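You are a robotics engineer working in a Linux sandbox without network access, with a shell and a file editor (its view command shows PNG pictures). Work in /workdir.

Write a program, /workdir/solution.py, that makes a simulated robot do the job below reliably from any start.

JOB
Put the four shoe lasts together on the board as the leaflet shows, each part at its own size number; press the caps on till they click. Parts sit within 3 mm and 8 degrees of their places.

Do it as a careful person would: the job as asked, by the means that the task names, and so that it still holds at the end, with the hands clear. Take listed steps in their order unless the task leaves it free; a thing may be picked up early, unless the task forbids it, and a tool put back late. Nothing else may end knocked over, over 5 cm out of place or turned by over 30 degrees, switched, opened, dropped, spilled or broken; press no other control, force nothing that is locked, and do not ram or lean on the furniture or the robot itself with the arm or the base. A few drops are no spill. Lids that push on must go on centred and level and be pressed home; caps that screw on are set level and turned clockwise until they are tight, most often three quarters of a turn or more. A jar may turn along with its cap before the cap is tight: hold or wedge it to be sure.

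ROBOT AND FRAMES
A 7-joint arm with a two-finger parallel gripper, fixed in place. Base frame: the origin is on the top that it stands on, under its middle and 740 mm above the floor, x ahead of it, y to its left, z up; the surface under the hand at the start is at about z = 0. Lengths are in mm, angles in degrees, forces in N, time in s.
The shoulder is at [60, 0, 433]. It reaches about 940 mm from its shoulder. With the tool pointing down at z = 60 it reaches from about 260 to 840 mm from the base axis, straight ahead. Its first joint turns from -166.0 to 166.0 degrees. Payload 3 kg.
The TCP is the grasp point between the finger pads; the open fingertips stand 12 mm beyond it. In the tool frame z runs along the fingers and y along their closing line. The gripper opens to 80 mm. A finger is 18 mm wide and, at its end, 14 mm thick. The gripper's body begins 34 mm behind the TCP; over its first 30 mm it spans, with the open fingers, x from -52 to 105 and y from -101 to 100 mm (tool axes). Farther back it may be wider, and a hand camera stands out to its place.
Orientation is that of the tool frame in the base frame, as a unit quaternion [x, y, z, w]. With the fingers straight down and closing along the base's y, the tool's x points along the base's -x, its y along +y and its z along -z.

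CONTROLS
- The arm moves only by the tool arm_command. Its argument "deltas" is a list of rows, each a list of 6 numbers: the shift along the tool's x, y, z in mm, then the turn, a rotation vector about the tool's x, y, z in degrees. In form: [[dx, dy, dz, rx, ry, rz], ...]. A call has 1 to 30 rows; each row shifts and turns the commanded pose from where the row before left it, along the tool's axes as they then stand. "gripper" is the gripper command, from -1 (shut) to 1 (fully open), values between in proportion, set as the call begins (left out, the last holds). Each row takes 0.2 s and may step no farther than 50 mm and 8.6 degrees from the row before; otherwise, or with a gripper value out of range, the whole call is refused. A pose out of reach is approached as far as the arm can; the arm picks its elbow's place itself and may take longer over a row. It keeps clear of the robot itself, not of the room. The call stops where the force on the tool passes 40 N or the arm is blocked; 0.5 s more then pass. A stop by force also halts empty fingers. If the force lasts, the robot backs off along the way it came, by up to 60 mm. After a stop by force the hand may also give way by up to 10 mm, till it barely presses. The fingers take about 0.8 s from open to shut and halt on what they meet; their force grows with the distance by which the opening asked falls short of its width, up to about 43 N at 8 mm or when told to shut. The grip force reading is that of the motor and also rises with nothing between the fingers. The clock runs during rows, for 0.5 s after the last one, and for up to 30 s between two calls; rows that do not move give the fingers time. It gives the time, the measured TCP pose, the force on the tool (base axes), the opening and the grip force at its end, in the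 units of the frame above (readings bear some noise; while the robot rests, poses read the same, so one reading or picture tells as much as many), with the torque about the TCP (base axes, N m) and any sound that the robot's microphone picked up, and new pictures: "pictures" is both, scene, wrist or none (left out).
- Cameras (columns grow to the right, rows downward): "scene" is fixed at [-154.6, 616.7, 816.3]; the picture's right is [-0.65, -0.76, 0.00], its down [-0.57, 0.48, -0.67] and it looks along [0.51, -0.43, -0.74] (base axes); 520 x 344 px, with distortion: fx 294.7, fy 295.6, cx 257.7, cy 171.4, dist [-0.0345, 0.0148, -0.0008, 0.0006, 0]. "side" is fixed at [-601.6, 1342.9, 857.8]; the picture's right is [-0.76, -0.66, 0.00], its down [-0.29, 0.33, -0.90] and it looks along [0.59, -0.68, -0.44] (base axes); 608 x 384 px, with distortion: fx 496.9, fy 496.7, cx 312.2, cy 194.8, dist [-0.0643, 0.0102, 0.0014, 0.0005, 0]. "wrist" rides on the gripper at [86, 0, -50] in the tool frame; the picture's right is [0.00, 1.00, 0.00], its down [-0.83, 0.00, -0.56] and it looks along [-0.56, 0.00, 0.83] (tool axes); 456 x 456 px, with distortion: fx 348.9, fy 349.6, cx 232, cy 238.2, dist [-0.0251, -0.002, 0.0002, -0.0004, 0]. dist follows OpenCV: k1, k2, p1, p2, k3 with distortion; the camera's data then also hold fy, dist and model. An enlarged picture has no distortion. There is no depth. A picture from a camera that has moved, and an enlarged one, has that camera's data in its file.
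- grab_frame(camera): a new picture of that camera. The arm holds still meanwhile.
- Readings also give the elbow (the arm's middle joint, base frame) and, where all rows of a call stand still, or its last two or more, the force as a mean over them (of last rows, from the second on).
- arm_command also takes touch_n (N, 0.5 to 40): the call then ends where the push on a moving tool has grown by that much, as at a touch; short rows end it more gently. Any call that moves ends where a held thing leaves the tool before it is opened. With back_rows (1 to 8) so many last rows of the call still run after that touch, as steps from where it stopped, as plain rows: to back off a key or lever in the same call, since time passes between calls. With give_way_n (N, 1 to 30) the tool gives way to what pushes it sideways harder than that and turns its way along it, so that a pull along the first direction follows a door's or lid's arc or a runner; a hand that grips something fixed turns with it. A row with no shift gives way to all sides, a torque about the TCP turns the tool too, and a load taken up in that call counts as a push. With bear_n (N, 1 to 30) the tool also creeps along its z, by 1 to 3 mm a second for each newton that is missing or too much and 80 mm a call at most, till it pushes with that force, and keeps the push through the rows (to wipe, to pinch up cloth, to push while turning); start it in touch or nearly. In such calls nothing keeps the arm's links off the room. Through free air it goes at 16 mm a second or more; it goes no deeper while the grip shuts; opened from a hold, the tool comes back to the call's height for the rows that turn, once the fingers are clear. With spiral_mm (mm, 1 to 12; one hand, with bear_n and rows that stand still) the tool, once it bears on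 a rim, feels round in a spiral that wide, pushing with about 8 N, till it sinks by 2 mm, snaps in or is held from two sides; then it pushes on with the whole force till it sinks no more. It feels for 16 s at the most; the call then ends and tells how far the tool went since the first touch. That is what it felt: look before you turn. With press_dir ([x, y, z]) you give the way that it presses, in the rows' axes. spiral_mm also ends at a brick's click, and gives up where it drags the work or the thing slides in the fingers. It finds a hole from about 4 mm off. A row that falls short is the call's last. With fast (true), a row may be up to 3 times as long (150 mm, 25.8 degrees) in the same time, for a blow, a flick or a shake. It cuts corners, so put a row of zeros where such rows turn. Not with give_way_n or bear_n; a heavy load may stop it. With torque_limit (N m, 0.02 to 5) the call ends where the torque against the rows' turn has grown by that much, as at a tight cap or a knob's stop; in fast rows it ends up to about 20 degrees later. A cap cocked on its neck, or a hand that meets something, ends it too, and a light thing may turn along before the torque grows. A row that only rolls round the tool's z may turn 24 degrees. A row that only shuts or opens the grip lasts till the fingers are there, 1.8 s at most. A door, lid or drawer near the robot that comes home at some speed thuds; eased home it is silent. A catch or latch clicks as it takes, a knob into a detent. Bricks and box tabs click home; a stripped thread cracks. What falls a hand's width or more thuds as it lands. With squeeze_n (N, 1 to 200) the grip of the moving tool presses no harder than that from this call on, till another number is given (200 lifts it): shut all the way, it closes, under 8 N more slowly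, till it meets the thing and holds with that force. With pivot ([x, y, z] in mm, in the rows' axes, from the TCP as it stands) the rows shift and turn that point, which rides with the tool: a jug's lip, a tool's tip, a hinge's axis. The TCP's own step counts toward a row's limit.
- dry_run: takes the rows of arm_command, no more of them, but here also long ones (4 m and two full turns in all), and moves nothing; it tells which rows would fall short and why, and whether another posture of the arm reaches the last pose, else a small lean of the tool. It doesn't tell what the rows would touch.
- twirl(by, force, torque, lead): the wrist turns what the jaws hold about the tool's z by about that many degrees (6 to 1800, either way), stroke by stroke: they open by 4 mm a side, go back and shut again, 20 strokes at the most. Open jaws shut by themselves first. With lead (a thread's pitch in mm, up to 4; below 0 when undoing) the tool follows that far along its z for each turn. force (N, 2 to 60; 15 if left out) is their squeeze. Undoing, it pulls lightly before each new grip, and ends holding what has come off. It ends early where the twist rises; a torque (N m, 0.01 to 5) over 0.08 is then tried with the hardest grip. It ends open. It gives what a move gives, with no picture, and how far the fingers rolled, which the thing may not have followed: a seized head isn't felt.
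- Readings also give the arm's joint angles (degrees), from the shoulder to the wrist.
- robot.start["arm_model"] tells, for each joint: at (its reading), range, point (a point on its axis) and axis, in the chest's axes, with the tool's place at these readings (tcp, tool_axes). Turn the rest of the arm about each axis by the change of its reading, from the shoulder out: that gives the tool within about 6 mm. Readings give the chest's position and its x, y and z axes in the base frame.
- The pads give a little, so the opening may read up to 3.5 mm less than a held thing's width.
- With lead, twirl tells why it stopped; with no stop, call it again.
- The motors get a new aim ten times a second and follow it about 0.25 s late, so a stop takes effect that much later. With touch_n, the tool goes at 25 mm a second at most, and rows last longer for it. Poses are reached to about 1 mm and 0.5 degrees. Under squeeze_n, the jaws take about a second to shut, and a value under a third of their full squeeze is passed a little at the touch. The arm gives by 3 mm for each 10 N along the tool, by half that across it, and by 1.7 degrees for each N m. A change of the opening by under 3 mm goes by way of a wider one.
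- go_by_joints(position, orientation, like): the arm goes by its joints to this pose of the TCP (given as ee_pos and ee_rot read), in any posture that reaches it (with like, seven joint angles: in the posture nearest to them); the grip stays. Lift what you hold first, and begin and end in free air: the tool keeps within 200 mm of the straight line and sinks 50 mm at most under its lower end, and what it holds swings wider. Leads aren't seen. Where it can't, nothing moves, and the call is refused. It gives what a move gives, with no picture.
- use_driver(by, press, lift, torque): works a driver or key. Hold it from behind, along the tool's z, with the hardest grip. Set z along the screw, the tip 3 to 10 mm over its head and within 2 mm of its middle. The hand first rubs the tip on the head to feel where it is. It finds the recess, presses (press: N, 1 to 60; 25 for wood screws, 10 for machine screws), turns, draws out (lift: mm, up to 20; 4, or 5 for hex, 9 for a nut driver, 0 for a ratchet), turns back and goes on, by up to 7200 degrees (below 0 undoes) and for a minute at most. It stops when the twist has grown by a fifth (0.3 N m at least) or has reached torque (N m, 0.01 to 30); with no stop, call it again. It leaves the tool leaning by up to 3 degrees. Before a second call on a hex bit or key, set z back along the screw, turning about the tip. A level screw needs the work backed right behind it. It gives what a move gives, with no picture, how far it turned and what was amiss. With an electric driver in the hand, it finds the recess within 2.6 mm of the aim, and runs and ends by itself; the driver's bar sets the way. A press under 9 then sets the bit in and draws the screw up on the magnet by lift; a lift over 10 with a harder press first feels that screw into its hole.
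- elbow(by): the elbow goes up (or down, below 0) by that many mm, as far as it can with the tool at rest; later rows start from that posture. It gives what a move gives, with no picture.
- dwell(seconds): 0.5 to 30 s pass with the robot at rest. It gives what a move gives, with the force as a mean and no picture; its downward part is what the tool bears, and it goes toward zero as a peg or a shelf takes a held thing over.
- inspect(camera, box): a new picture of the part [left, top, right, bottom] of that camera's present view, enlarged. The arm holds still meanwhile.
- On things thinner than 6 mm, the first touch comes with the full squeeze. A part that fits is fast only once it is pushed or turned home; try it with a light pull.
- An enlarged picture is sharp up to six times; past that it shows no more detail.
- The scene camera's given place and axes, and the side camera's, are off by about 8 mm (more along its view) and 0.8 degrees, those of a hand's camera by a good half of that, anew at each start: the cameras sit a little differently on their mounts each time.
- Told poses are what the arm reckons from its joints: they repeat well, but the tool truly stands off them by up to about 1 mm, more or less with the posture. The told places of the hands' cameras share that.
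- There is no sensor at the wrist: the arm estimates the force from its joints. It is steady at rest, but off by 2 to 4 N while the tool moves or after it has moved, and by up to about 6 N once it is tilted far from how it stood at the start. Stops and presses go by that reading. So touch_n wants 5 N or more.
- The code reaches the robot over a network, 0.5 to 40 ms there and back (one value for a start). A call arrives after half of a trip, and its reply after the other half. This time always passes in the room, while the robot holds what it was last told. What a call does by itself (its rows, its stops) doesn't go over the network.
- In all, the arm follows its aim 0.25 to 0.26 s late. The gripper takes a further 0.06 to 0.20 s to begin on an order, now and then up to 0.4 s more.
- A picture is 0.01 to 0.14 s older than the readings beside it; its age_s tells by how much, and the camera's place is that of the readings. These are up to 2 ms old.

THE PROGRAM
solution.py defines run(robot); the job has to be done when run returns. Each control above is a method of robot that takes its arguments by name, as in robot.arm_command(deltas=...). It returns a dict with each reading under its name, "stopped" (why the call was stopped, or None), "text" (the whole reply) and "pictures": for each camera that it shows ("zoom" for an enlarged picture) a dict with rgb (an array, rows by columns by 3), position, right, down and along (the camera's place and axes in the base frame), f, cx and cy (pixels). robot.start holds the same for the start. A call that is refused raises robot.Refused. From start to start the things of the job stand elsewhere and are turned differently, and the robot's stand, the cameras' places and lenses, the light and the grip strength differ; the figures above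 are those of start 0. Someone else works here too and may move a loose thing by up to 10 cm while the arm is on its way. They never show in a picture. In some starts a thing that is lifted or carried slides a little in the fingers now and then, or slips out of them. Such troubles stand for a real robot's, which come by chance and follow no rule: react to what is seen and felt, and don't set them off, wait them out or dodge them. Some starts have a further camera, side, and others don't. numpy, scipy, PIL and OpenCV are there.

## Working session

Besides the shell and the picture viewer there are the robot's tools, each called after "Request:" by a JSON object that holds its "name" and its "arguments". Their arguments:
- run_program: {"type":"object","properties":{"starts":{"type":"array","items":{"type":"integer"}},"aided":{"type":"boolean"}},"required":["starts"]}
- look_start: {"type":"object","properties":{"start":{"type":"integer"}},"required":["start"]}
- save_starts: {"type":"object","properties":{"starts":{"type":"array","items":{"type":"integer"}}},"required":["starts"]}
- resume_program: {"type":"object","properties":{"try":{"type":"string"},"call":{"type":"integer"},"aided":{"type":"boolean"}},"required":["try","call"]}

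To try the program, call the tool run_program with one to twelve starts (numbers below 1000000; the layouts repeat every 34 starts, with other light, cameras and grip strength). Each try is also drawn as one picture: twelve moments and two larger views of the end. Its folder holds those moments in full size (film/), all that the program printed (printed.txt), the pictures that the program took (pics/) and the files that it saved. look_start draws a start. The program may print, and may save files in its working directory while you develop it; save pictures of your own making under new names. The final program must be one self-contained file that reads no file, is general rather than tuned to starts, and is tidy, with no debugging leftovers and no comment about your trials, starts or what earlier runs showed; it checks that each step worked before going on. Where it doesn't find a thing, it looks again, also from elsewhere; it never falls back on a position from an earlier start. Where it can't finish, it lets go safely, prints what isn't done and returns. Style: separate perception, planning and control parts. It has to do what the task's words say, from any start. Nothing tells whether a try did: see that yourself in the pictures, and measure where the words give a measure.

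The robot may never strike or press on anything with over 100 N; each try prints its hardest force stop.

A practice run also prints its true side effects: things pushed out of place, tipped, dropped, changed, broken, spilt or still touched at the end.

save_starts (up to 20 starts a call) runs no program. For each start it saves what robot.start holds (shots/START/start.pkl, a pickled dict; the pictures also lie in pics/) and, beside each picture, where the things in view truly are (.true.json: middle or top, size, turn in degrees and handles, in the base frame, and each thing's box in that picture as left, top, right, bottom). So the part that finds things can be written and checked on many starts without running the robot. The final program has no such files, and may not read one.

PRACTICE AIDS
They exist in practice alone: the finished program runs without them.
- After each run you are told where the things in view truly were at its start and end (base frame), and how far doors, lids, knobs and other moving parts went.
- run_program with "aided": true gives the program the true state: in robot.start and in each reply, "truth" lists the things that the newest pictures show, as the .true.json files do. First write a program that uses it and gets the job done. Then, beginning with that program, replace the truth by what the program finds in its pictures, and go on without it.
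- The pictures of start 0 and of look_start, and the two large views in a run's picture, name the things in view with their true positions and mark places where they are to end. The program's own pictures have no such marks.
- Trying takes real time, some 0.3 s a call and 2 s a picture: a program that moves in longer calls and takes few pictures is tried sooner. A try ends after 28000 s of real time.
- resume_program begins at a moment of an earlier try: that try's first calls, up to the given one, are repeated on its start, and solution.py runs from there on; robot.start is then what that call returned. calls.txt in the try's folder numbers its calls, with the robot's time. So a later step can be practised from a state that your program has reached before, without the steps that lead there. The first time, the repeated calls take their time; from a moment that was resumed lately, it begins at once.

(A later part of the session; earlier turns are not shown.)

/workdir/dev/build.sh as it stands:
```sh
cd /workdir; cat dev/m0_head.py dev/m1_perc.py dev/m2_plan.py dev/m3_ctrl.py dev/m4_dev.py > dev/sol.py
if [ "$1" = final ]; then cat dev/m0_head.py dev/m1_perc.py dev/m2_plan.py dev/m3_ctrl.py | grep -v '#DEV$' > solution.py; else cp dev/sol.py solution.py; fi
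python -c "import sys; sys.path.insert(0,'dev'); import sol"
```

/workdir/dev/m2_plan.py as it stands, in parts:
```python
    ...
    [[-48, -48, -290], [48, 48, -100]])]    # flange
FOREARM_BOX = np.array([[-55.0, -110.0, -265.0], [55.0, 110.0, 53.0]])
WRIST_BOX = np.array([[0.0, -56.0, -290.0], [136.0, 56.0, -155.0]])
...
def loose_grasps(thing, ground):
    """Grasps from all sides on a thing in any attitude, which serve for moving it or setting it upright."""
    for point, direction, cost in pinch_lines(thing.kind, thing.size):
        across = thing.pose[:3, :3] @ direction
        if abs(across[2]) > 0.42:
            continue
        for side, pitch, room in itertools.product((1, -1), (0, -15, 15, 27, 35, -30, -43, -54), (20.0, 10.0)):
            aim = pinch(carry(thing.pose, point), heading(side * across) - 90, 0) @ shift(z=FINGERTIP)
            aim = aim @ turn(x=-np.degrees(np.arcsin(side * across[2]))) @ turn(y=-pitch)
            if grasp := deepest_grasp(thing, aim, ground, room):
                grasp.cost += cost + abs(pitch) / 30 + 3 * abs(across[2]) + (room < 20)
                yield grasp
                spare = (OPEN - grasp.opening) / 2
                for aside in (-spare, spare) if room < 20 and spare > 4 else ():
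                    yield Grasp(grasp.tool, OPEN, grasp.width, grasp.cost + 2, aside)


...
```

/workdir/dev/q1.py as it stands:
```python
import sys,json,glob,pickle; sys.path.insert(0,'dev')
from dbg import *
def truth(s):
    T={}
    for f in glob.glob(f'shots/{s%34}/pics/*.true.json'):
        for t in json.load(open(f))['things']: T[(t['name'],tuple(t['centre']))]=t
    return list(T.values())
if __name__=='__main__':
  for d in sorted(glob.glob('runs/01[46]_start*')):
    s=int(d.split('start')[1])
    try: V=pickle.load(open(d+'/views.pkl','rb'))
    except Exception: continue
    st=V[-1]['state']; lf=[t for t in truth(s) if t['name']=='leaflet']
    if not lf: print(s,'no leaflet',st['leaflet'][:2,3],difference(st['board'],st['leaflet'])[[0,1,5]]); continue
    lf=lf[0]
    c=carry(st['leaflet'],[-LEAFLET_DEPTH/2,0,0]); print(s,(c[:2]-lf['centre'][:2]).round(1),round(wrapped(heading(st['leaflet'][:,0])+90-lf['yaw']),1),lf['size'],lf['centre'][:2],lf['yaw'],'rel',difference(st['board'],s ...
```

```bash
cd /workdir && cat dev/lay.py dev/p7.py dev/p8.py dev/dbg.py dev/x1.py; ls runs; ls dev
```

```text
import sys; sys.path.insert(0,'dev')
from q1 import *
import os
def build():
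    out={}
    for s in range(34):
        st=pickle.load(open(f'shots/{s}/start.pkl','rb')); V=[]
        for c in ('scene','wrist'):
            v=View(st['pictures'][c],80.)
            if c=='scene': v.fingers=[(shift(z=5000),finger_boxes(80)[0])]
            V.append(v)
        g=grey_gains(V)
        for v in V: v.balance(g)
        T=truth(s); lf=[t for t in T if t['name']=='leaflet']; b=rough_board(V)
        F=shift(*lf[0]['centre'][:2])@turn(z=lf[0]['yaw']-90)@shift(x=LEAFLET_DEPTH/2) if lf else None
        if b is None and F is None: print(s,'nothing'); continue
        if b is None: b=F@shift(133,0,14); print(s,'no board')
        if F is None: F=find_leaflet(V,b)
        out[s]=(b,F,T)
    pickle.dump(out,open('dev/lay.pkl','wb'))
def scene_of(s):
    b,F,T=pickle.load(open('dev/lay.pkl','rb'))[s]; sc=Scene(b,F,F@shift(x={13:-235}.get(s,-200))); caps=list(SIZES)
    for t in T:
        if t['name']=='size cap': sc.thing(CAP,caps.pop()).pose=shift(*t['centre'][:2])
        elif t['name']!='leaflet':
            k=HEEL if 'heel' in t['name'] else FOREPART
            z=min(SIZES,key=lambda z:abs(np.ptp(shape_of(k,z).box[:,0])-t['size'][1])); th=sc.thing(k,z)
            th.pose=shift(*t['centre'][:2])@turn(z=t['yaw']-90)@shift(x=-th.shape.box[:,0].mean())
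    sc.note_table(); return sc
if __name__=='__main__':
    build()
    sc=scene_of(20); print([(str(t),t.pose[:2,3].round(),round(heading(t.pose[:,0]))) for t in sc.known()][4:8])
    v,sc,_=load('016_start20',11); print([(str(t),t.pose[:2,3].round(),round(heading(t.pose[:,0]))) for t in sc.known()][4:8])
import sys; sys.path.insert(0,'dev')
from lay import *
for s in map(int,sys.argv[1:]):
    sc=scene_of(s); out=[]; t=time.time()
    for kind in (HEEL,FOREPART,CAP):
        due=[th for th in sc.things if th.kind==kind and th.pose is not None]
        while due:
            th,g=next(((th,g) for th in due if (g:=next(pick_plans(sc,th,True),None))),(due[0],None))
            if g is None:
                g=next(pick_plans(sc,th,False),None); out.append(f"{th} {th.centre[:2].round()} "+(f'MOVE {g.cost:.1f}' if g else 'NONE '+str([str(b) for b in blockers(sc,th)])))
            due.remove(th); th.pose=goal_of(sc,th); th.placed=True
    if out: print(s,out,round(time.time()-t,1))
import sys,collections; sys.path.insert(0,'dev')
from lay import *
NAMES=['tip','shank','tip','shank','palm','block','camera','stalk','flange']
def blame(sc,ob,frame,box):
    d=box_distance(carry(inverse(frame),ob.points),box)-ob.margins; o=carry(frame,corners(box)); p=ob.points[d.argmin()]
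    return min((d.min(),'pt leaf%s z%d'%(carry(inverse(sc.leaflet),p)[:2].round(),p[2]) if abs(carry(inverse(sc.leaflet),p)[1])<212 and carry(inverse(sc.leaflet),p)[0]<1 else 'pt %s'%p.round()),(carry(ob.to_wall,o)[:,0].min()-ob.wall_margin,'wall'),(o[:,2].min()-1,'table'),(box_distance(carry(ob.to_board,o),BOARD_BOX).min()-1,'board'))
CASES=((5,(627,418)),(7,(159,117)),(18,(156,74)),(20,(593,411)),(22,(622,-322)),(29,(588,-272)),(4,(383,-330)),(12,(366,-142)))
for s,xy in CASES:
    if len(sys.argv)>1 and str(s) not in sys.argv[1:]: continue
    sc=scene_of(s); th=min(sc.known(),key=lambda t:np.linalg.norm(t.centre[:2]-xy))
    for o in sc.known(but=th):
        if (HEEL,FOREPART,CAP).index(o.kind)<(HEEL,FOREPART,CAP).index(th.kind) or o.kind==th.kind: o.pose=goal_of(sc,o)
    ob=Obstacles(sc,without=[th]); R=[]
    for g in (loose_grasps(th,0) if s not in (4,12) else fitting_grasps(th.kind,th.size)):
        tool=g.at(th.pose); way=approach(tool)
        hr=min(ob.hand_room(w,g.opening) for w in way)
        c,j=easiest_posture(way[::2]) if hr>-25 else (np.inf,None)
        R.append((min(hr,ob.wrist_room(j) if j is not None else -99),hr,g,j))
    print(s,th,'leaf',carry(inverse(sc.leaflet),th.centre)[:2].round(),'hd %.0f'%heading((inverse(sc.leaflet)@th.pose)[:,0]),len(R),'best hand %.1f'%max(r[1] for r in R))
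    for r,hr,g,j in sorted(R,key=lambda r:-r[0])[:1]+sorted(R,key=lambda r:-r[1])[:1]:
        tool=g.at(th.pose)
        b=min((blame(sc,ob,w,box),n,k) for k,w in enumerate(approach(tool)) for box,n in zip(finger_boxes(g.opening)+HAND_BOXES,NAMES))
        w=min((blame(sc,ob,f,box),n) for f,box,n in zip(arm_frames(j),(FOREARM_BOX,WRIST_BOX),('forearm','wrist'))) if j is not None else ((0,'unreach'),'')
        print('    yaw %.0f up %.0f roll %.0f aside %.0f | %.1f %s %s k%d | %.1f %s %s'%(wrapped(yaw_of(tool)-heading(sc.leaflet[:,0])),np.degrees(np.arcsin(tool[2,0])),np.degrees(np.arcsin(tool[2,1])),g.aside,*b[0],b[1],b[2],*w[0],w[1]))
import sys,time,pickle; sys.path.insert(0,'dev')
import sol
from sol import *
from mont import mont
sol.log=lambda *a:None
np.set_printoptions(suppress=True,linewidth=200,precision=2)
_c={}
def load(run,k):
    if run not in _c: _c[run]=pickle.load(open(f'runs/{run}/views.pkl','rb'))
    d=_c[run][k]; v=View(d['pic'],d['opening']); v.opening=d['opening']; last=_c[run][-1]
    v.calibrate(last['mount']); v.balance(last['gains']); st=d['state']; sc=held=None
    if st:
        sc=Scene(st['board'],st['leaflet'],st.get('wall',st['leaflet']@shift(x=-193)))
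        for t,(a,b,p,pl) in zip(sc.things,st['things']): t.pose,t.placed=p,pl
        if st['held']: held=sc.thing(*st['held']); held.pose=v.tool@st['in_hand']
    return v,sc,held
def draw(v,items,scale=1.5,gain=1.3,reach=2):
    im=cv2.resize((v.rgb*gain).clip(0,255).astype(np.uint8)[...,::-1],None,fx=scale,fy=scale,interpolation=cv2.INTER_CUBIC)
    for th,T,hid in items:
        P,N,g,_=measure_outline(v,th,T,reach,np.zeros_like(v.green) if hid is None else hid)
        for p,n,e in zip(P,N,g):
            a=(v.project(p)+.5)*scale-.5
            if np.isfinite(e):
                b=(v.project(p+n*e*5)+.5)*scale-.5; cv2.line(im,tuple(np.round(a).astype(int)),tuple(np.round(b).astype(int)),(0,0,255) if e>0 else (255,200,0),1)
            else: cv2.circle(im,tuple(np.round(a).astype(int)),1,(255,0,255),-1)
    return im
def show(run,ks,out='pics/a.png',cols=3,scale=1.1,gain=1.3,model=True):
    ims=[]
    for k in ks:
        v,sc,held=load(run,k); im=draw(v,[(t,t.pose,sc.hidden(v,t)) for t in sc.known()] if sc and model else [],scale,gain)
        cv2.putText(im,str(k),(4,16),0,.6,(0,255,255),1); ims.append(im)
    mont(ims,out,cols)
if __name__=='__main__': show(sys.argv[1],list(map(int,sys.argv[2:])))

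def run(robot):
    job = Job(robot); arm = job.arm
    rng = np.random.default_rng(int(abs(robot.start["ee_pos"][1]) * 10))
    drops = []
    try:
        job.survey(); scene = job.scene
        order = [scene.thing(k, s) for s in SIZES for k in (CAP, HEEL, FOREPART)]
        for thing in order:
            try:
                if thing.pose is None: continue
                grasp = job.reach_for(thing, False)
                if not grasp: continue
                job.current = thing
                job.take(thing, grasp)
                spot = free_spots(scene, thing)[0][:3, 3]
                for _ in range(20):
                    b = heading(spot - SHOULDER)
                    tool = shift(spot[0], spot[1], rng.uniform(100, 130)) @ pointing_down(b + rng.choice([0, 90]), rng.uniform(-45, 45)) @ turn(x=rng.uniform(-35, 35))
                    if job.go_to([tool]): break
                arm.grip(OPEN); job.held = None; thing.pose = None
                robot.dwell(seconds=1.5)
                first = len(_VIEWS); truths = []
                for side in (0, 110, -110):
                    v = job.look_at(spot * [1, 1, 0], 330, b + side + np.array([0, 20, -20, 40, -40]))
                    if v: truths.append(robot.grab_frame(camera="wrist").get("truth"))
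                drops.append(dict(kind=thing.kind, size=thing.size, spot=spot, views=list(range(first, len(_VIEWS))), truths=truths))
                near = [t for t in truths[-1] if np.linalg.norm(np.array(t["centre"][:2]) - spot[:2]) < 200 and t["name"] == {HEEL: "heel block", FOREPART: "last forepart", CAP: "size cap"}[thing.kind]]
                if near:
                    t = min(near, key=lambda t: np.linalg.norm(np.array(t["centre"][:2]) - spot[:2]))
                    thing.pose = shift(*(np.array(t["centre"]) - thing.shape.centre))
                    log("DROP", thing, spot, drops[-1]["views"], t)
            except Trouble as trouble:
                log("TROUBLE", thing, trouble); job.recover()
    finally:
        dump(job); pickle.dump(drops, open("drops.pkl", "wb"))
003_start18
004_start0
005_start0
006_start0
007_start18
008_start0
009_start0
009_start1
009_start11
009_start12
009_start17
009_start18
009_start2
009_start20
009_start27
009_start3
009_start6
009_start9
010_start11
010_start6
011_start11
011_start17
012_start0
012_start1
012_start11
012_start6
013_start6
014_start0
014_start1
014_start18
014_start2
014_start20
014_start3
014_start6
014_start9
015_start6
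016_start1
016_start12
016_start20
016_start27
016_start3
016_start4
017_start1
017_start12
017_start4
board0.pkl
board0b.pkl
build.sh
cam.py
dbg.py
ex1.py
ex2.py
ex3.py
ex4.py
ex5.py
ex6.py
ex7.py
exlib.py
fitshape.py
fitshape2.py
kin.py
lay.pkl
lay.py
m0_head.py
m1_perc.py
m2_plan.py
m3_ctrl.py
m4_dev.py
mont.py
old
old2
p1.py
p2.py
p3.py
p4.py
p5.py
p6.py
p7.py
p8.py
q1.py
q2.py
q3.py
q4.py
q5.py
q6.py
q7.py
q8.py
q9.py
refit.py
shape0.pkl
shape1.pkl
sol.py
t1.py
t2.py
t3.py
t4.py
t5.py
t6.py
t7.py
t8.py
x1.py
```

```bash
cd /workdir && python - <<'E'
import re
p='dev/m2_plan.py'; s=open(p).read()
s=s.replace("FOREARM_BOX = np.array([[-55.0, -110.0, -265.0], [55.0, 110.0, 53.0]])","FOREARM_BOX = np.array([[-55.0, -82.0, -265.0], [55.0, 125.0, 53.0]])")
s=s.replace("(0, -15, 15, 27, 35, -30, -43, -54), (20.0, 10.0)","(0, -15, 15, 27, 35, -30, -38, -44, -49, -54), (20.0, 10.0)")
open(p,'w').write(s)
E
sh dev/build.sh && time python dev/p7.py $(seq 0 33) && python dev/p8.py 5 7 18 20 22 29
```

```text
0 ['cap 25 [ 603. -262.] MOVE 2.9'] 2.5
2 ['heel 25 [587. 173.] MOVE 2.4'] 1.4
4 ['forepart 27 [ 383. -330.] MOVE 5.0'] 2.4
5 ['cap 27 [627. 418.] MOVE 3.2'] 2.2
7 ['forepart 27 [ 398. -214.] MOVE 5.6', 'cap 21 [159. 117.] NONE []'] 4.8
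9 ['forepart 21 [-122.  327.] MOVE 1.6'] 2.9
10 ['forepart 27 [ 374. -112.] MOVE 10.9'] 2.3
11 ['forepart 25 [ 664. -103.] MOVE 4.5'] 2.8
12 ['forepart 27 [ 366. -142.] MOVE 5.0', 'cap 23 [ 159. -143.] MOVE 3.1'] 3.4
13 ['heel 27 [187. 268.] MOVE 2.7', 'forepart 21 [615. 321.] MOVE 6.6'] 3.5
15 ['forepart 27 [ 400. -222.] MOVE 5.6', 'cap 27 [155. 224.] MOVE 3.1'] 3.2
18 ['heel 23 [220. 237.] MOVE 2.7', 'cap 27 [156.  74.] MOVE 3.2'] 2.5
20 ['forepart 25 [593. 411.] MOVE 5.5'] 2.0
22 ['forepart 23 [ 622. -322.] NONE []'] 7.2
28 ['heel 23 [-44. 275.] MOVE 2.3'] 2.2
29 ['cap 25 [ 588. -272.] NONE []'] 2.6
30 ['heel 23 [-85. 304.] MOVE 2.3'] 2.9
32 ['heel 21 [ 591. -356.] MOVE 5.1'] 2.4
33 ['forepart 27 [ 414. -163.] MOVE 5.5'] 2.5
5 cap 27 leaf [-148. -279.] hd 179 1152 best hand 0.8
    yaw -11 up 49 roll 0 aside -25 | 0.8 table tip k4 | 14.6 pt leaf[-101. -210.] z178 forearm
    yaw -11 up 49 roll 0 aside -25 | 0.8 table tip k4 | 14.6 pt leaf[-101. -210.] z178 forearm
7 cap 21 leaf [ 336. -180.] hd -179 1152 best hand -1.8
    yaw -179 up 38 roll 0 aside 0 | -1.8 pt [125. 113. 100.] camera k4 | 25.8 pt [120.  60. 219.] forearm
    yaw -179 up 38 roll 0 aside 0 | -1.8 pt [125. 113. 100.] camera k4 | 25.8 pt [120.  60. 219.] forearm
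18 cap 27 leaf [ 321. -176.] hd 179 1152 best hand 0.8
    yaw 169 up 49 roll 0 aside 0 | 0.8 table tip k4 | 50.2 pt [120. -36. 195.] forearm
    yaw 169 up 49 roll 0 aside 0 | 0.8 table tip k4 | 50.2 pt [120. -36. 195.] forearm
20 forepart 25 leaf [ -99. -281.] hd 16 1252 best hand 3.5
    yaw -164 up -0 roll -20 aside 0 | 0.8 table tip k4 | 5.4 pt leaf[-112. -210.] z198 forearm
    yaw -164 up -0 roll -10 aside 0 | 3.5 pt leaf[-128. -210.] z225 palm k1 | -20.9 pt leaf[-109. -210.] z192 forearm
22 forepart 23 leaf [-137.  384.] hd 110 1504 best hand 6.1
    yaw -70 up 28 roll -20 aside 0 | -0.1 wall palm k4 | 65.6 pt leaf[-109.  210.] z192 wrist
    yaw 145 up -15 roll 0 aside 0 | 6.1 wall palm k4 | -18.1 pt leaf[-94. 210.] z165 forearm
29 cap 25 leaf [-137.  252.] hd -177 1152 best hand -0.4
    yaw 33 up 49 roll 0 aside 25 | -0.4 wall palm k4 | 19.4 pt leaf[-128.  210.] z225 forearm
    yaw 33 up 49 roll 0 aside 25 | -0.4 wall palm k4 | 19.4 pt leaf[-128.  210.] z225 forearm
real	1m17.327s
user	1m16.508s
sys	0m0.064s
```

```bash
cd /workdir && for r in runs/016_start* runs/014_start*; do n=$(grep -c ' entry' $r/log.txt); echo $r $n $(grep -c 'dovetail' $r/log.txt); done; grep -v '^  \[' runs/016_start12/log.txt | grep -A45 'take forepart' | grep -v ' over' | head -120 | cut -c1-170
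```

```text
runs/016_start1 4 0
runs/016_start12 4 0
runs/016_start20 3 0
runs/016_start27 5 0
runs/016_start3 4 0
runs/016_start4 4 0
runs/014_start0 4 0
runs/014_start1 3 0
runs/014_start18 2 0
runs/014_start2 2 0
runs/014_start20 2 0
runs/014_start3 9 1
runs/014_start6 4 0
runs/014_start9 4 0
take forepart 23 [ 339.2  -346.32   -0.  ] cost 0.00 True t 169.00
 hover [ 1.93 -2.9  -0.    0.    0.    0.89] [ -72.4   22.    15.1  148.1  -29.    12.  -163.4]
 at grasp [ 0.64 -0.66  0.   -0.    0.   -0.13] 0.98 0.42 [ 0.37 -0.78  0.23  0.39 -0.18  0.31]
 width 47.30 48.86 43.80
 in hand [-0.08 -0.92  0.47  0.01 -0.03  0.58] 0.98 0.43 47.30
 heel [ 2.8  -1.28  0.    0.   -0.    0.74] 0.81 0.54 [  -2.2   23.2   12.9  160.  -114.4    5.9  -55.7]
 in hand [-0.04 -0.1   0.13  0.02 -0.02  0.05] 0.98 0.37 47.30
 entry [ 0.18 -0.53 -6.54 -0.3  -0.28  0.07] [-1.7, 0.2, -0.1]
 seated [ 0.52 -0.16  1.08  0.03  0.06  0.07] [-0.7, -0.4, 3.6]
 confirm forepart 23 [ 0.25 -0.6   0.    0.    0.   -0.14] 0.98 0.69
 relax [  1.9   9.    8.2 170.5 -73.    1.4 -97. ] [284.68 127.29 142.34]
take forepart 25 [262.69 415.    -0.  ] cost 0.00 True t 198.70
 hover [ 0.17 -0.17  0.    0.    0.    1.5 ] [ 76.   25.7  -8.5 138.6  13.   16.4 -38. ]
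 at grasp [ 0.77  0.02  0.    0.    0.   -0.35] 0.99 0.41 [-0.22  0.27  0.21 -0.06  0.04  0.03]
 width 49.90 51.34 43.60
 in hand [-0.13 -0.93  0.31  0.02  0.02  0.56] 0.98 0.41 49.90
 heel [ 2.73 -2.86  0.    0.   -0.   -1.35] 0.88 0.52 [ -17.2   21.2    7.5  161.4 -132.9    3.6  -56.8]
 in hand [ 0.   -0.1   0.05  0.02  0.04  0.03] 0.96 0.38 49.90
 entry [ 0.28  0.02 -6.62 -0.25 -0.09  0.08] [-1.1, 0.1, -0.9]
 seated [-0.44 -0.33  1.25 -0.08  0.29  0.06] [-1.7, -1.6, 4.5]
 confirm forepart 25 [-0.62 -0.95 -0.   -0.    0.   -0.15] 0.96 0.70
 relax [ 15.2   9.5 -27.2 171.1 -91.4  -4.4 -97.8] [284.77  37.38 143.36]
take forepart 21 [556.21 372.62   0.  ] cost 4.50 False t 232.30
 hover [ 1.5  -1.16  0.    0.    0.    1.59] [ 68.   49.  -24.5  99.8   7.4  40.8 -69.9]
 at grasp [ 0.41 -0.16 -0.   -0.   -0.   -0.16] 0.96 0.67 [-0.57  0.04 -0.24  0.05 -0.05  0.12]
 width 48.10 48.91 43.50
 set down forepart 21 [561.03 365.59   0.  ] 130.00
take forepart 21 [561.45 365.44   0.  ] cost 3.00 True t 248.90
 hover [-0.46  0.12 -0.    0.    0.   -0.13] [ 79.8  51.5 -33.  105.   -6.   37.  -69.7]
 at grasp [ 0.75  0.06 -0.   -0.   -0.   -0.17] 0.87 0.50 [-0.73  1.04 -0.09 -0.03 -0.05  0.25]
 width 45.80 46.38 44.10
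 in hand [-0.18 -0.81 -1.1  -0.15 -0.3   0.31] 0.89 0.40 46.00
 heel [ 1.45 -0.26 -0.   -0.    0.    0.05] 0.96 0.94 [  80.2   23.1  -25.5  156.2 -130.3   20.1    7.9]
 in hand [-0.14 -0.13 -0.1  -0.09  0.51 -0.05] 0.86 0.40 46.00
 entry [ 0.02 -0.33 -6.35 -0.15  0.52  0.02] [-1.8, -0.4, 1.8]
 STOP [281.7, 217.6, 39.3] [-2.8, 0.6, 4.9] 46.00 stopped in row 2: the force on the tool changed by as much as was aske
 seated [ 1.44  0.36 -0.49  0.06 -0.24 -0.05] [-2.8, 0.6, 4.9]
 confirm forepart 21 [-0.37  0.13 -0.    0.    0.    0.09] 1.00 0.71
 relax [  83.8   13.3  -26.7  163.3 -119.2   22.1   -3.1] [233.37 218.89 126.12]
take forepart 27 [ 421.79 -138.99   -0.  ] cost 8.00 False t 283.70
 hover [ 0.84  0.29 -0.   -0.    0.   -0.36] [ 17.5  27.8 -35.6 141.   30.6  38.  -50.2]
 at grasp [-0.56  0.12 -0.   -0.   -0.   -0.14] 0.99 0.72 [-0.01  0.11 -0.3   0.18  0.14  0.13]
 width 52.30 53.81 43.00
 relax [ 19.   26.1 -37.7 141.8  29.6  38.8 -49.3] [ 426.1 -157.2  135.2]
 set down forepart 27 [ 334.81 -341.77    0.  ] 75.00
 STOP [338.3, -320.4, 31.4] [-0.5, -0.2, -1.8] 52.00 stopped in row 2: the force on the tool changed by as much as was aske
 relax [-46.5  22.4  -6.4 142.7  51.   25.9   5.3] [ 317.76 -340.59  125.94]
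take forepart 27 [ 334.9  -340.75   -0.  ] cost 0.00 True t 313.40
 hover [ 1.77 -2.84  0.    0.    0.    0.35] [-84.9  24.4  27.9 146.5 -44.9  16.3 -90. ]
 at grasp [ 0.88 -0.09  0.    0.    0.   -0.29] 0.97 0.42 [-0.48 -0.42 -0.01 -0.04 -0.4   0.35]
 width 52.50 53.81 44.10
 in hand [ 0.04 -1.27  0.45 -0.03 -0.01  0.78] 0.98 0.39 52.50
 heel [ 1.77 -4.34  0.    0.   -0.   -0.08] 0.91 0.48 [ -76.3   22.7   33.2  166.7 -116.1   13.8 -108.1]
 in hand [ 0.04 -0.15  0.    0.   -0.07  0.08] 0.99 0.34 52.50
 entry [-0.48  0.27 -6.9   0.18  0.1   0.19] [-1.0, -0.7, 0.2]
 STOP [284.7, -55.3, 45.3] [-1.2, 0.8, -1.3] 52.50 stopped in row 3: the force on the tool changed by as much as was aske
 seated [ 0.41  0.57  1.16  0.08 -0.31 -0.3 ] [-1.2, 0.8, -1.3]
 confirm forepart 27 [ 1.55  0.81  0.    0.   -0.   -0.23] 0.92 0.69
 relax [   3.2   15.9  -30.2  158.2 -135.9  -11.4  -67.7] [285.19 -54.54 145.31]
take cap 21 [-14.99 461.49  -0.  ] cost 0.00 True t 349.60
 hover [ 1.92  0.5  -0.    0.    0.   -0.  ] [104.2  26.8  -3.7 140.6   6.8  12.8 -15.7]
 at grasp [ 0.19  0.67 -0.   -0.   -0.    0.  ] 0.89 1.00 [-0.3  -0.43  0.07 -0.25 -0.25 -0.01]
 width 19.00 20.00 43.80
 in hand [-0.02  0.1  -0.29 -1.   -0.37  0.  ] 0.76 0.48 19.00
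 seat [ 0.65  2.72 -0.   -0.   -0.   -0.  ] 0.94 1.00
 pressed [-0.16 -0.82 -1.1   0.1   0.28 -0.45] [-5.4, -2.1, 25.9] heard: snap
 confirm cap 21 [-0.56 -0.95 -0.    0.    0.    0.  ] 0.93 1.00
 relax [ 89.3   3.7 -48.5 164.   11.2  13.2  30.4] [341.79 217.38 185.19]
take cap 23 [ 487.68 -226.29   -0.  ] cost 1.50 True t 375.80
 hover [-2.14  0.58 -0.   -0.   -0.   -0.  ] [-14.9  33.9 -15.7 123.8  30.   39.   15. ]
 at grasp [-0.46 -0.36 -0.    0.   -0.    0.  ] 0.80 1.00 [ 0.14 -0.31  0.12  0.06  0.06 -0.13]
 width 18.70 20.00 43.80
 in hand [-0.1   0.2  -0.44  0.35  0.13  0.  ] 0.76 0.46 18.70
 seat [-1.47 -3.68 -0.    0.    0.    0.  ] 0.82 1.00
 pressed [ 0.49  0.25 -0.29  0.11 -0.05  0.01] [-8.0, 0.3, 30.9] heard: snap
 confirm cap 23 [-0.14 -0.28 -0.   -0.   -0.   -0.  ] 0.95 1.00
take cap 25 [ 160.39 -141.28    0.  ] cost 3.00 True t 398.30
 hover [-3.17 -1.04 -0.    0.    0.    0.  ] [-28.5  20.2 -30.1 162.5  45.   36.1 -14.6]
TROUBLE cap 25: something is in the way
 relax [-26.   13.9 -37.  163.2  34.7  38.8  -7.9] [ 161.32 -209.24  130.41]
take cap 27 [407.04 283.67   0.  ] cost 0.00 True t 406.80
 hover [ 2.01 -0.46 -0.   -0.   -0.    0.  ] [ 18.8  26.7  14.8 142.8 -30.2  13.1  51.9]
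 at grasp [ 0.55 -0.59 -0.   -0.    0.    0.  ] 0.92 1.00 [-0.43 -0.47 -0.85 -0.09  0.2  -0.17]
 width 19.00 20.00 43.90
 in hand [ 0.14  0.    0.05 -0.12  0.66 -0.  ] 0.76 0.48 19.00
 seat [ 1.63 -2.42 -0.   -0.    0.   -0.  ] 0.94 1.00
 pressed [-0.88  0.09 -0.99  0.18 -0.33 -0.13] [-5.1, 1.2, 28.9] heard: snap
 confirm cap 27 [-0.43 -1.13 -0.   -0.   -0.    0.  ] 0.94 1.00
 relax [-51.9  -9.8  50.6 173.5  30.   14.  -29.7] [350.95 -57.79 194.27]
 SWING [-51.9  -9.8  50.6 173.5  30.   14.  -29.7] [-28.59   0.85  17.02 163.21  -0.91  15.98  -9.5 ] [-36.6   0.9  25.  163.2  -0.6  15.9  -9.6] None 30.90
```

```bash
cd /workdir && grep -v '^  \[' runs/014_start3/log.txt | grep -B42 -A3 'dovetail' | cut -c1-150; echo ------; grep -v '^  \[' runs/016_start27/log.txt | grep -E 'take forepart|entry|TROUBLE|in hand| heel |seated' | sed -n '/take forepart/,$p' | head -50 | cut -c1-150
```

```text
 entry [-0.45  0.17 -2.08 -0.03  1.01  0.2 ] [2.7, 2.6, 4.3]
 in hand [-0.13 -0.04  0.02 -0.09  0.46  0.02] 0.93 0.46 50.00
 heel [-0.09  0.05 -0.    0.    0.    0.98] 0.93 0.44 [-39.8  38.3  35.3 147.1 126.9 -29.6  45.8]
 over [-0.75  0.37  0.33 -0.28  0.01 -0.23]
 over [ 0.56 -0.16 -0.27  0.16 -0.13 -0.22]
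 over [ 0.22 -0.46 -0.41  0.17 -0.11  0.29]
 STOP [290.4, -66.5, 93.9] [1.9, -0.1, 0.6] 50.00 stopped in row 2: the force on the tool changed by as much as was aske
 in hand [-0.02  0.01  0.11 -0.07  0.56 -0.01] 0.97 0.42 50.00
 entry [-0.12 -0.   -2.27 -0.03  0.37  0.3 ] [1.9, -0.1, 0.6]
 in hand [-0.22 -0.04  0.11 -0.07  0.55  0.02] 0.94 0.46 50.00
 heel [-0.42  0.19 -0.    0.    0.    0.24] 0.92 0.44 [-38.6  38.5  33.9 146.1 129.  -30.2  42.9]
 over [ 0.05 -0.05  0.41  0.03 -0.01  0.13]
 over [0.13 0.16 0.07 0.04 0.02 0.13]
 over [-0.49 -0.73 -0.03  0.03  0.02  0.14]
 STOP [290.9, -66.5, 94.0] [2.0, 1.3, 4.8] 50.00 stopped in row 2: the force on the tool changed by as much as was aske
 in hand [-0.02  0.01  0.09 -0.07  0.55 -0.01] 0.97 0.42 50.00
 entry [-0.16  0.02 -1.95 -0.03  0.65 -0.35] [2.0, 1.3, 4.8]
 in hand [-0.18 -0.02  0.09 -0.04  0.54  0.01] 0.98 0.46 50.00
 heel [ 0.04  0.   -0.    0.    0.    0.11] 0.93 0.45 [-35.1  38.6  30.3 143.9 134.2 -30.7  37.7]
 over [-0.39  0.01 -0.51  0.05  0.29  0.07]
 over [ 0.52 -0.27  0.04 -0.16 -0.1   0.06]
 over [-0.37  0.08 -0.44 -0.17 -0.11  0.09]
 STOP [291.4, -66.3, 94.6] [1.4, -0.3, 5.2] 50.00 stopped in row 2: the force on the tool changed by as much as was aske
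 in hand [-0.03 -0.01  0.03 -0.04  0.44  0.  ] 0.98 0.42 50.00
 entry [-0.32 -0.31 -2.06 -0.19  0.36  0.1 ] [1.4, -0.3, 5.2]
 in hand [-0.12  0.   -0.   -0.01  0.42 -0.  ] 0.99 0.46 50.00
 heel [ 0.38 -0.08 -0.    0.    0.   -0.23] 0.97 0.47 [-30.7  38.1  25.6 142.2 139.9 -30.2  31.5]
 over [ 0.06 -0.05 -0.11  0.07  0.17 -0.12]
 over [ 0.02  0.34 -0.44 -0.15 -0.17 -0.16]
 over [ 0.16 -0.1  -0.31 -0.04  0.17  0.12]
 STOP [291.2, -66.7, 94.7] [1.3, 0.8, 3.5] 50.00 stopped in row 2: the force on the tool changed by as much as was aske
 in hand [-0.08 -0.    0.1  -0.02  0.43 -0.  ] 0.99 0.42 50.00
 entry [-0.38  0.11 -1.83 -0.06  0.68  0.12] [1.3, 0.8, 3.5]
 in hand [-0.13  0.04 -0.26  0.1   0.1  -0.02] 0.97 0.46 50.00
 heel [ 0.03 -0.   -0.    0.    0.   -0.09] 0.95 0.45 [-30.3  38.5  24.7 141.2 141.8 -30.9  29.5]
 over [-0.01 -0.13 -0.79 -0.04 -0.07 -0.1 ]
 over [-0.03 -0.32 -0.02 -0.04 -0.05 -0.09]
 over [-0.08 -0.27  0.1  -0.03  0.01  0.43]
 in hand [-0.03 -0.04  0.32 -0.05  0.5   0.02] 0.99 0.39 50.00
 entry [ 1.29 -0.04 -6.5  -0.06  0.53 -0.07] [1.6, 1.5, 2.8]
 STOP [291.0, -66.6, 44.4] [1.4, 1.2, 1.5] 50.00 stopped in row 3: the force on the tool changed by as much as was aske
 seated [-0.56 -0.14  4.25  0.82  0.53 -0.14] [1.4, 1.2, 1.5]
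TROUBLE forepart 25: it does not go into the dovetail
 REFUSED [-25.7  33.1  18.5 140.8 153.7 -32.8  16. ] [-51.65 -22.53  52.95 153.99 109.    27.78  66.25] [522.31 -15.66 349.54]
 REFUSED [-25.7  33.1  18.5 140.8 153.7 -32.8  16. ] [-51.49 -24.98  44.69 152.67 101.55  32.44  65.5 ] [532.5  -55.09 390.43]
 REFUSED [-25.7  33.1  18.5 140.8 153.7 -32.8  16. ] [-51.65 -22.53  52.95 153.99 109.    27.78  66.25] [522.31 -15.66 349.54]
------
take forepart 21 [408.35 389.11  -0.  ] cost 0.00 True t 167.60
TROUBLE forepart 21: the arm stopped: stopped in row 5: the held thing left the tool; the commanded pose is now the measured one
take forepart 23 [ 390.58 -210.46   -0.  ] cost 0.00 True t 186.30
 in hand [ 0.19 -0.21  0.09  0.01  0.89  0.22] 0.93 0.45 47.40
 heel [ 0.63 -0.19  0.   -0.    0.   -0.84] 0.93 0.61 [  6.3  22.8  11.  156.9 -81.    4.2 -82.9]
 in hand [-0.14 -0.04  0.19  0.04  0.48  0.08] 0.95 0.41 47.40
 entry [-0.1  -0.64 -6.62 -0.04  0.4   0.11] [0.3, 1.2, 0.6]
 seated [ 0.59  0.48 -0.43 -0.05 -0.11 -0.3 ] [1.5, 0.4, 0.8]
take forepart 25 [262.11 556.95  -0.  ] cost 0.00 True t 218.10
 in hand [ 0.11 -0.03  0.01 -0.01 -0.88 -0.06] 0.96 0.40 50.30
 heel [ 0.23 -0.41 -0.   -0.    0.   -1.01] 0.96 0.57 [   7.2   20.4   18.9  171.4   31.2  -12.8 -185.4]
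 in hand [-0.39 -0.16  2.76 -0.14  0.88 -0.04] 0.87 0.32 50.20
 entry [-0.5  -0.38 -2.95 -0.06  0.92  0.  ] [-0.7, -1.5, 2.4]
 seated [ 0.63  0.38 49.48 -0.04  0.7  -0.09] [0.3, 2.0, 1.5]
 in hand [ 0.45 -0.63 -0.11  0.1   4.55  0.44] 0.85 0.39 49.30
 heel [-0.54 -0.26 -0.   -0.    0.    0.26] 0.94 0.55 [   7.6   21.    18.1  171.3   29.3  -13.  -183. ]
 in hand [-1.18 -0.11  2.84  0.13  7.13  0.1 ] 0.89 0.46 49.30
 entry [-0.56  0.14 -3.33 -0.06  7.05 -0.15] [-0.4, -0.6, 1.6]
 in hand [-0.69  0.1   0.67  0.07  0.98 -0.05] 0.90 0.49 49.30
 heel [ 0.4   0.22 -0.    0.    0.    0.61] 0.92 0.51 [  23.    17.     0.6  165.5   30.5    9.2 -185.9]
 in hand [-0.3   0.04  2.95  0.07  2.54 -0.02] 0.81 0.44 49.20
 entry [-0.44  0.72 -3.18  0.04  2.5   0.01] [-0.9, 0.0, 3.8]
 seated [-0.03  1.09 45.74  0.12  2.35 -0.05] [-3.1, 0.7, 0.9]
 in hand [ 3.86  0.06  8.05  0.15  5.35 -0.05] 0.69 0.42 49.00
 heel [-0.08  0.24 -0.    0.    0.   -0.46] 0.91 0.49 [  22.8   17.3   -1.3  163.8   26.1   14.3 -184. ]
 in hand [-1.86  0.02  5.68  0.2  13.89 -0.03] 0.72 0.47 48.80
 entry [-0.22 -0.99  2.84  0.15 13.85  0.41] [-0.7, -0.4, -0.5]
 in hand [ 0.78  0.25  0.1   0.5   4.71 -0.06] 0.83 0.59 48.80
 heel [-0.55 -0.87  0.    0.   -0.   -0.85] 0.83 0.14 [  20.2   24.5   -5.1  150.1   18.3   40.4 -181.8]
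 in hand [ 0.  0.  0.  0. -0.  0.] 0.00 0.00 48.80
TROUBLE forepart 25: it has shifted in the fingers
```

```bash
cd /workdir && ls runs/016_start1 runs/016_start1/film | head -40; ls runs/016_start1/pics | head -3; cat runs/016_start1/printed.txt | head; tail -3 runs/016_start1/calls.txt; grep -v '^  \[' runs/016_start27/log.txt | sed -n '/take forepart 21/,/take forepart 23/p' | cut -c1-200; grep -h 'left the tool' runs/01[46]*/log.txt | cut -c1-200
```

```text
runs/016_start1:
calls.txt
film
film.png
log.txt
pics
printed.txt
solution.py
views.pkl

runs/016_start1/film:
00_0s.png
01_29s.png
02_51s.png
03_76s.png
04_98s.png
05_120s.png
06_153s.png
07_185s.png
08_231s.png
09_286s.png
10_336s.png
11_404s.png
000_scene.json
000_scene.png
000_side.json
All four lasts are together.
336 400.5 s arm_command
337 403.6 s arm_command
338 403.6 s grab_frame
take forepart 21 [408.35 389.11  -0.  ] cost 0.00 True t 167.60
 hover [ 0.2   0.32  0.   -0.   -0.   -0.26] [ 30.3  32.7  16.1 126.7 -22.4  23.   -7.7]
 at grasp [ 0.65  0.08 -0.   -0.   -0.    2.93] 0.91 0.59 [ 0.74 -0.04 -0.49 -0.26  0.17  0.08]
 width 44.80 46.38 26.20
 STOP [413.6, 407.1, 135.9] [0.7, -0.2, -0.2] 0.00 stopped in row 5: the held thing left the tool; the commanded pose is 
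TROUBLE forepart 21: the arm stopped: stopped in row 5: the held thing left the tool; the commanded pose is now the measured one
take forepart 23 [ 390.58 -210.46   -0.  ] cost 0.00 True t 186.30
 SWING [-66.7  39.9  -1.1 105.6   1.1  34.6 104.1] [-67.14  24.38  -0.55 135.98   0.43  19.73 104.5 ] [-66.6  24.2  -1.  136.3   1.1  19.4 104. ] the held thing left the tool; the commanded pose is no
TROUBLE heel 21: the arm stopped: the held thing left the tool; the commanded pose is now the measured one
 STOP [389.0, -25.3, 142.7] [1.0, -0.4, 0.1] 0.00 stopped in row 1: the held thing left the tool; the commanded pose is 
TROUBLE heel 23: the arm stopped: stopped in row 1: the held thing left the tool; the commanded pose is now the measured one
 SWING [ -78.5   27.4    1.3  129.2   -1.7   23.3 -118.1] [  9.78  10.66  -8.19 165.67  21.81   4.07 -20.  ] [-14.3  15.8  -7.5 154.7  15.2   9.8 -49.1] the held thing left the tool; the commanded pos
TROUBLE heel 23: the arm stopped: the held thing left the tool; the commanded pose is now the measured one
 SWING [-63.7  22.8  -2.6 138.2   3.2  19.1  47.5] [-18.59  10.54   8.3  165.81 -21.94   4.05  11.5 ] [-19.7  10.8   7.6 164.9 -21.9   4.7  12.6] the held thing left the tool; the commanded pose is no
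TROUBLE heel 23: the arm stopped: the held thing left the tool; the commanded pose is now the measured one
 STOP [92.6, 502.9, 136.1] [-1.7, -1.7, -2.3] 0.00 stopped in row 5: the held thing left the tool; the commanded pose is 
TROUBLE forepart 21: the arm stopped: stopped in row 5: the held thing left the tool; the commanded pose is now the measured one
 SWING [ 57.8  29.4  43.9 145.1 -59.   23.8 -80.2] [  82.89   14.52   -0.34  162.75    1.81    2.73 -144.5 ] [  83.8   16.     0.9  162.2   -2.2    1.5 -139.6] the held thing left the tool; the comman
TROUBLE forepart 21: the arm stopped: the held thing left the tool; the commanded pose is now the measured one
 STOP [413.6, 407.1, 135.9] [0.7, -0.2, -0.2] 0.00 stopped in row 5: the held thing left the tool; the commanded pose is 
TROUBLE forepart 21: the arm stopped: stopped in row 5: the held thing left the tool; the commanded pose is now the measured one
```

```bash
cd /workdir && for f in runs/01[467]*/log.txt; do grep -v '^  \[' $f | awk -v f=$f '/^take/{t=$2" "$3} /^ width/{w=$0; if ($4<41) print f, t, "LOWFORCE", w} /TROUBLE.*left the tool/{print f, t, "SLIP", w}'; done; grep -h '^ width' runs/01[467]*/log.txt | wc -l
```

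```text
runs/014_start1/log.txt heel 21 LOWFORCE  width 35.30 36.79 31.90
runs/014_start1/log.txt heel 23 LOWFORCE  width 37.10 38.62 32.20
runs/014_start1/log.txt heel 25 LOWFORCE  width 38.90 40.41 31.70
runs/014_start1/log.txt heel 27 LOWFORCE  width 40.00 42.17 31.90
runs/014_start1/log.txt forepart 21 LOWFORCE  width 45.40 46.38 32.10
runs/014_start1/log.txt forepart 23 LOWFORCE  width 46.40 47.26 31.90
runs/014_start1/log.txt forepart 25 LOWFORCE  width 49.70 51.34 31.60
runs/014_start1/log.txt forepart 27 LOWFORCE  width 52.60 53.81 32.50
runs/014_start1/log.txt forepart 25 LOWFORCE  width 49.70 51.34 31.70
runs/014_start1/log.txt forepart 25 LOWFORCE  width 50.00 51.34 32.10
runs/014_start1/log.txt forepart 25 LOWFORCE  width 50.00 51.34 32.10
runs/014_start1/log.txt forepart 25 LOWFORCE  width 50.00 51.34 32.10
runs/014_start1/log.txt forepart 25 LOWFORCE  width 50.00 51.34 32.80
runs/014_start1/log.txt cap 21 LOWFORCE  width 19.10 20.00 31.90
runs/014_start1/log.txt cap 23 LOWFORCE  width 19.10 20.00 32.00
runs/014_start1/log.txt cap 25 LOWFORCE  width 19.10 20.00 31.90
runs/014_start1/log.txt cap 27 LOWFORCE  width 18.70 20.00 32.00
runs/014_start18/log.txt heel 21 LOWFORCE  width 35.10 36.79 30.10
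runs/014_start18/log.txt heel 21 SLIP  width 35.10 36.79 30.10
runs/014_start18/log.txt heel 27 LOWFORCE  width 39.60 42.17 30.30
runs/014_start18/log.txt heel 25 LOWFORCE  width 38.10 40.41 29.90
runs/014_start18/log.txt heel 23 LOWFORCE  width 41.10 39.48 29.40
runs/014_start18/log.txt heel 23 LOWFORCE  width 37.00 38.62 30.00
runs/014_start18/log.txt heel 23 SLIP  width 37.00 38.62 30.00
runs/014_start18/log.txt heel 23 LOWFORCE  width 38.90 36.92 30.10
runs/014_start18/log.txt heel 21 LOWFORCE  width 36.30 36.79 30.10
runs/014_start18/log.txt heel 21 LOWFORCE  width 36.30 36.79 29.90
runs/014_start18/log.txt heel 21 LOWFORCE  width 36.30 36.79 29.60
runs/014_start18/log.txt heel 23 LOWFORCE  width 36.60 38.62 29.80
runs/014_start18/log.txt heel 23 SLIP  width 36.60 38.62 29.80
runs/014_start18/log.txt heel 21 LOWFORCE  width 36.30 36.79 29.70
runs/014_start18/log.txt heel 21 LOWFORCE  width 36.30 36.79 29.70
runs/014_start18/log.txt heel 23 LOWFORCE  width 38.50 38.62 29.90
runs/014_start18/log.txt heel 23 SLIP  width 38.50 38.62 29.90
runs/014_start18/log.txt forepart 25 LOWFORCE  width 49.60 51.34 29.60
runs/014_start18/log.txt forepart 27 LOWFORCE  width 52.20 53.81 30.10
runs/014_start18/log.txt cap 25 LOWFORCE  width 18.90 20.00 30.40
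runs/014_start18/log.txt cap 27 LOWFORCE  width 18.90 20.00 30.40
runs/014_start2/log.txt forepart 21 SLIP  width 44.80 46.38 43.50
runs/014_start2/log.txt forepart 21 SLIP  width 45.50 46.38 43.00
runs/014_start20/log.txt heel 21 LOWFORCE  width 35.30 36.79 23.50
runs/014_start20/log.txt heel 23 LOWFORCE  width 36.70 38.62 24.30
runs/014_start20/log.txt heel 25 LOWFORCE  width 38.90 40.41 24.10
runs/014_start20/log.txt heel 27 LOWFORCE  width 39.20 42.17 23.60
runs/014_start20/log.txt forepart 21 LOWFORCE  width 42.80 44.57 23.80
runs/014_start20/log.txt forepart 23 LOWFORCE  width 47.50 48.86 24.20
runs/014_start20/log.txt forepart 27 LOWFORCE  width 52.60 53.81 24.30
runs/014_start20/log.txt forepart 27 LOWFORCE  width 52.60 53.81 24.20
runs/014_start20/log.txt forepart 27 LOWFORCE  width 52.90 53.81 24.20
runs/014_start20/log.txt forepart 27 LOWFORCE  width 52.60 53.81 24.30
runs/014_start20/log.txt forepart 27 LOWFORCE  width 52.60 53.81 23.60
runs/014_start20/log.txt forepart 27 LOWFORCE  width 52.60 53.81 23.60
runs/014_start20/log.txt cap 21 LOWFORCE  width 19.40 20.00 24.50
runs/014_start20/log.txt cap 23 LOWFORCE  width 19.40 20.00 23.90
runs/014_start20/log.txt cap 25 LOWFORCE  width 19.10 20.00 24.60
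runs/014_start20/log.txt cap 27 LOWFORCE  width 19.10 20.00 23.80
runs/014_start3/log.txt heel 21 LOWFORCE  width 35.50 36.79 22.90
runs/014_start3/log.txt heel 23 LOWFORCE  width 37.00 38.62 22.90
runs/014_start3/log.txt heel 25 LOWFORCE  width 38.50 40.41 22.20
runs/014_start3/log.txt heel 27 LOWFORCE  width 39.20 42.17 23.20
runs/014_start3/log.txt forepart 21 LOWFORCE  width 45.10 46.38 22.60
runs/014_start3/log.txt forepart 23 LOWFORCE  width 47.40 48.86 22.80
runs/014_start3/log.txt forepart 25 LOWFORCE  width 50.30 51.34 22.90
runs/014_start3/log.txt forepart 27 LOWFORCE  width 52.50 53.81 23.00
runs/014_start3/log.txt forepart 21 LOWFORCE  width 45.10 46.38 22.30
runs/014_start3/log.txt forepart 25 LOWFORCE  width 50.00 51.34 23.20
runs/014_start3/log.txt forepart 21 LOWFORCE  width 45.10 46.38 23.00
runs/014_start3/log.txt forepart 21 LOWFORCE  width 45.10 46.38 23.20
runs/014_start3/log.txt forepart 21 LOWFORCE  width 45.10 46.38 22.90
runs/014_start3/log.txt forepart 21 LOWFORCE  width 45.10 46.38 22.80
runs/014_start3/log.txt cap 21 LOWFORCE  width 19.20 20.00 23.60
runs/014_start3/log.txt cap 23 LOWFORCE  width 19.20 20.00 23.40
runs/014_start3/log.txt cap 27 LOWFORCE  width 19.20 20.00 22.60
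runs/016_start1/log.txt heel 21 LOWFORCE  width 37.10 37.63 31.60
runs/016_start1/log.txt heel 23 LOWFORCE  width 38.50 39.58 31.30
runs/016_start1/log.txt heel 25 LOWFORCE  width 40.70 41.48 31.90
runs/016_start1/log.txt heel 27 LOWFORCE  width 41.40 43.35 32.10
runs/016_start1/log.txt forepart 21 LOWFORCE  width 45.40 46.38 31.80
runs/016_start1/log.txt forepart 23 LOWFORCE  width 46.40 47.26 32.10
runs/016_start1/log.txt forepart 25 LOWFORCE  width 50.00 51.34 31.50
runs/016_start1/log.txt forepart 27 LOWFORCE  width 52.20 53.81 32.00
runs/016_start1/log.txt forepart 27 LOWFORCE  width 52.60 53.81 31.90
runs/016_start1/log.txt cap 21 LOWFORCE  width 19.10 20.00 31.90
runs/016_start1/log.txt cap 23 LOWFORCE  width 19.10 20.00 32.50
runs/016_start1/log.txt cap 25 LOWFORCE  width 19.10 20.00 32.30
runs/016_start1/log.txt cap 27 LOWFORCE  width 18.70 20.00 32.30
runs/016_start20/log.txt heel 21 LOWFORCE  width 37.10 37.63 24.00
runs/016_start20/log.txt heel 23 LOWFORCE  width 38.20 39.58 24.00
runs/016_start20/log.txt heel 25 LOWFORCE  width 38.90 40.41 23.70
runs/016_start20/log.txt heel 27 LOWFORCE  width 41.40 43.35 24.20
runs/016_start20/log.txt forepart 21 LOWFORCE  width 43.20 44.57 23.20
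runs/016_start20/log.txt forepart 23 LOWFORCE  width 47.50 48.86 24.30
runs/016_start20/log.txt forepart 27 LOWFORCE  width 52.60 53.81 23.90
runs/016_start20/log.txt cap 21 LOWFORCE  width 19.40 20.00 23.70
runs/016_start20/log.txt cap 23 LOWFORCE  width 19.40 20.00 23.40
runs/016_start20/log.txt cap 25 LOWFORCE  width 19.10 20.00 24.00
runs/016_start20/log.txt cap 27 LOWFORCE  width 19.10 20.00 23.50
runs/016_start27/log.txt heel 21 LOWFORCE  width 37.20 37.63 26.90
runs/016_start27/log.txt heel 23 LOWFORCE  width 38.80 39.58 27.60
runs/016_start27/log.txt heel 25 LOWFORCE  width 39.80 41.48 27.10
runs/016_start27/log.txt heel 27 LOWFORCE  width 41.40 43.35 26.30
runs/016_start27/log.txt forepart 21 LOWFORCE  width 44.80 46.38 26.20
runs/016_start27/log.txt forepart 21 SLIP  width 44.80 46.38 26.20
runs/016_start27/log.txt forepart 23 LOWFORCE  width 47.40 48.86 26.60
runs/016_start27/log.txt forepart 25 LOWFORCE  width 50.30 51.34 26.50
runs/016_start3/log.txt heel 21 LOWFORCE  width 37.40 37.63 22.80
runs/016_start3/log.txt heel 23 LOWFORCE  width 38.50 39.58 22.80
runs/016_start3/log.txt heel 25 LOWFORCE  width 40.00 41.48 22.80
runs/016_start3/log.txt heel 27 LOWFORCE  width 41.40 43.35 23.00
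runs/016_start3/log.txt forepart 21 LOWFORCE  width 45.50 46.38 23.00
runs/016_start3/log.txt forepart 23 LOWFORCE  width 47.70 48.86 22.80
runs/016_start3/log.txt forepart 25 LOWFORCE  width 50.30 51.34 21.90
runs/016_start3/log.txt forepart 27 LOWFORCE  width 52.90 53.81 22.70
runs/016_start3/log.txt forepart 25 LOWFORCE  width 50.30 51.34 22.80
runs/016_start3/log.txt cap 21 LOWFORCE  width 18.90 20.00 22.90
runs/016_start3/log.txt cap 23 LOWFORCE  width 19.20 20.00 23.00
runs/016_start3/log.txt cap 27 LOWFORCE  width 19.20 20.00 23.20
runs/016_start4/log.txt heel 21 LOWFORCE  width 37.30 37.63 21.80
runs/016_start4/log.txt heel 23 LOWFORCE  width 38.70 39.58 22.10
runs/016_start4/log.txt heel 25 LOWFORCE  width 39.90 41.48 22.40
runs/016_start4/log.txt heel 27 LOWFORCE  width 41.50 43.35 22.30
runs/016_start4/log.txt forepart 21 LOWFORCE  width 45.10 46.38 21.90
runs/016_start4/log.txt forepart 23 LOWFORCE  width 47.50 48.86 21.60
runs/016_start4/log.txt forepart 25 LOWFORCE  width 50.10 51.34 22.10
runs/016_start4/log.txt forepart 27 LOWFORCE  width 52.50 53.81 22.00
runs/016_start4/log.txt cap 21 LOWFORCE  width 19.40 20.00 21.70
runs/016_start4/log.txt cap 23 LOWFORCE  width 19.40 20.00 21.70
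runs/016_start4/log.txt cap 25 LOWFORCE  width 19.40 20.00 21.80
runs/016_start4/log.txt cap 27 LOWFORCE  width 19.20 20.00 21.90
runs/017_start1/log.txt cap 21 LOWFORCE  width 19.10 20.00 32.00
runs/017_start1/log.txt heel 21 LOWFORCE  width 37.10 37.63 32.00
runs/017_start1/log.txt forepart 21 LOWFORCE  width 45.40 46.38 31.70
runs/017_start1/log.txt cap 23 LOWFORCE  width 19.10 20.00 31.90
runs/017_start4/log.txt cap 21 LOWFORCE  width 19.40 20.00 22.10
runs/017_start4/log.txt heel 21 LOWFORCE  width 37.30 37.63 22.10
runs/017_start4/log.txt forepart 21 LOWFORCE  width 45.20 46.38 22.50
runs/017_start4/log.txt cap 23 LOWFORCE  width 19.40 20.00 22.00
runs/017_start4/log.txt heel 23 LOWFORCE  width 38.70 39.58 21.70
runs/017_start4/log.txt forepart 23 LOWFORCE  width 47.50 48.86 21.50
runs/017_start4/log.txt cap 25 LOWFORCE  width 19.20 20.00 22.10
runs/017_start4/log.txt heel 25 LOWFORCE  width 40.00 41.48 22.30
runs/017_start4/log.txt cap 27 LOWFORCE  width 19.20 20.00 22.20
runs/017_start4/log.txt heel 27 LOWFORCE  width 41.50 43.35 21.70
runs/017_start4/log.txt forepart 27 LOWFORCE  width 52.50 53.81 22.00
211
```

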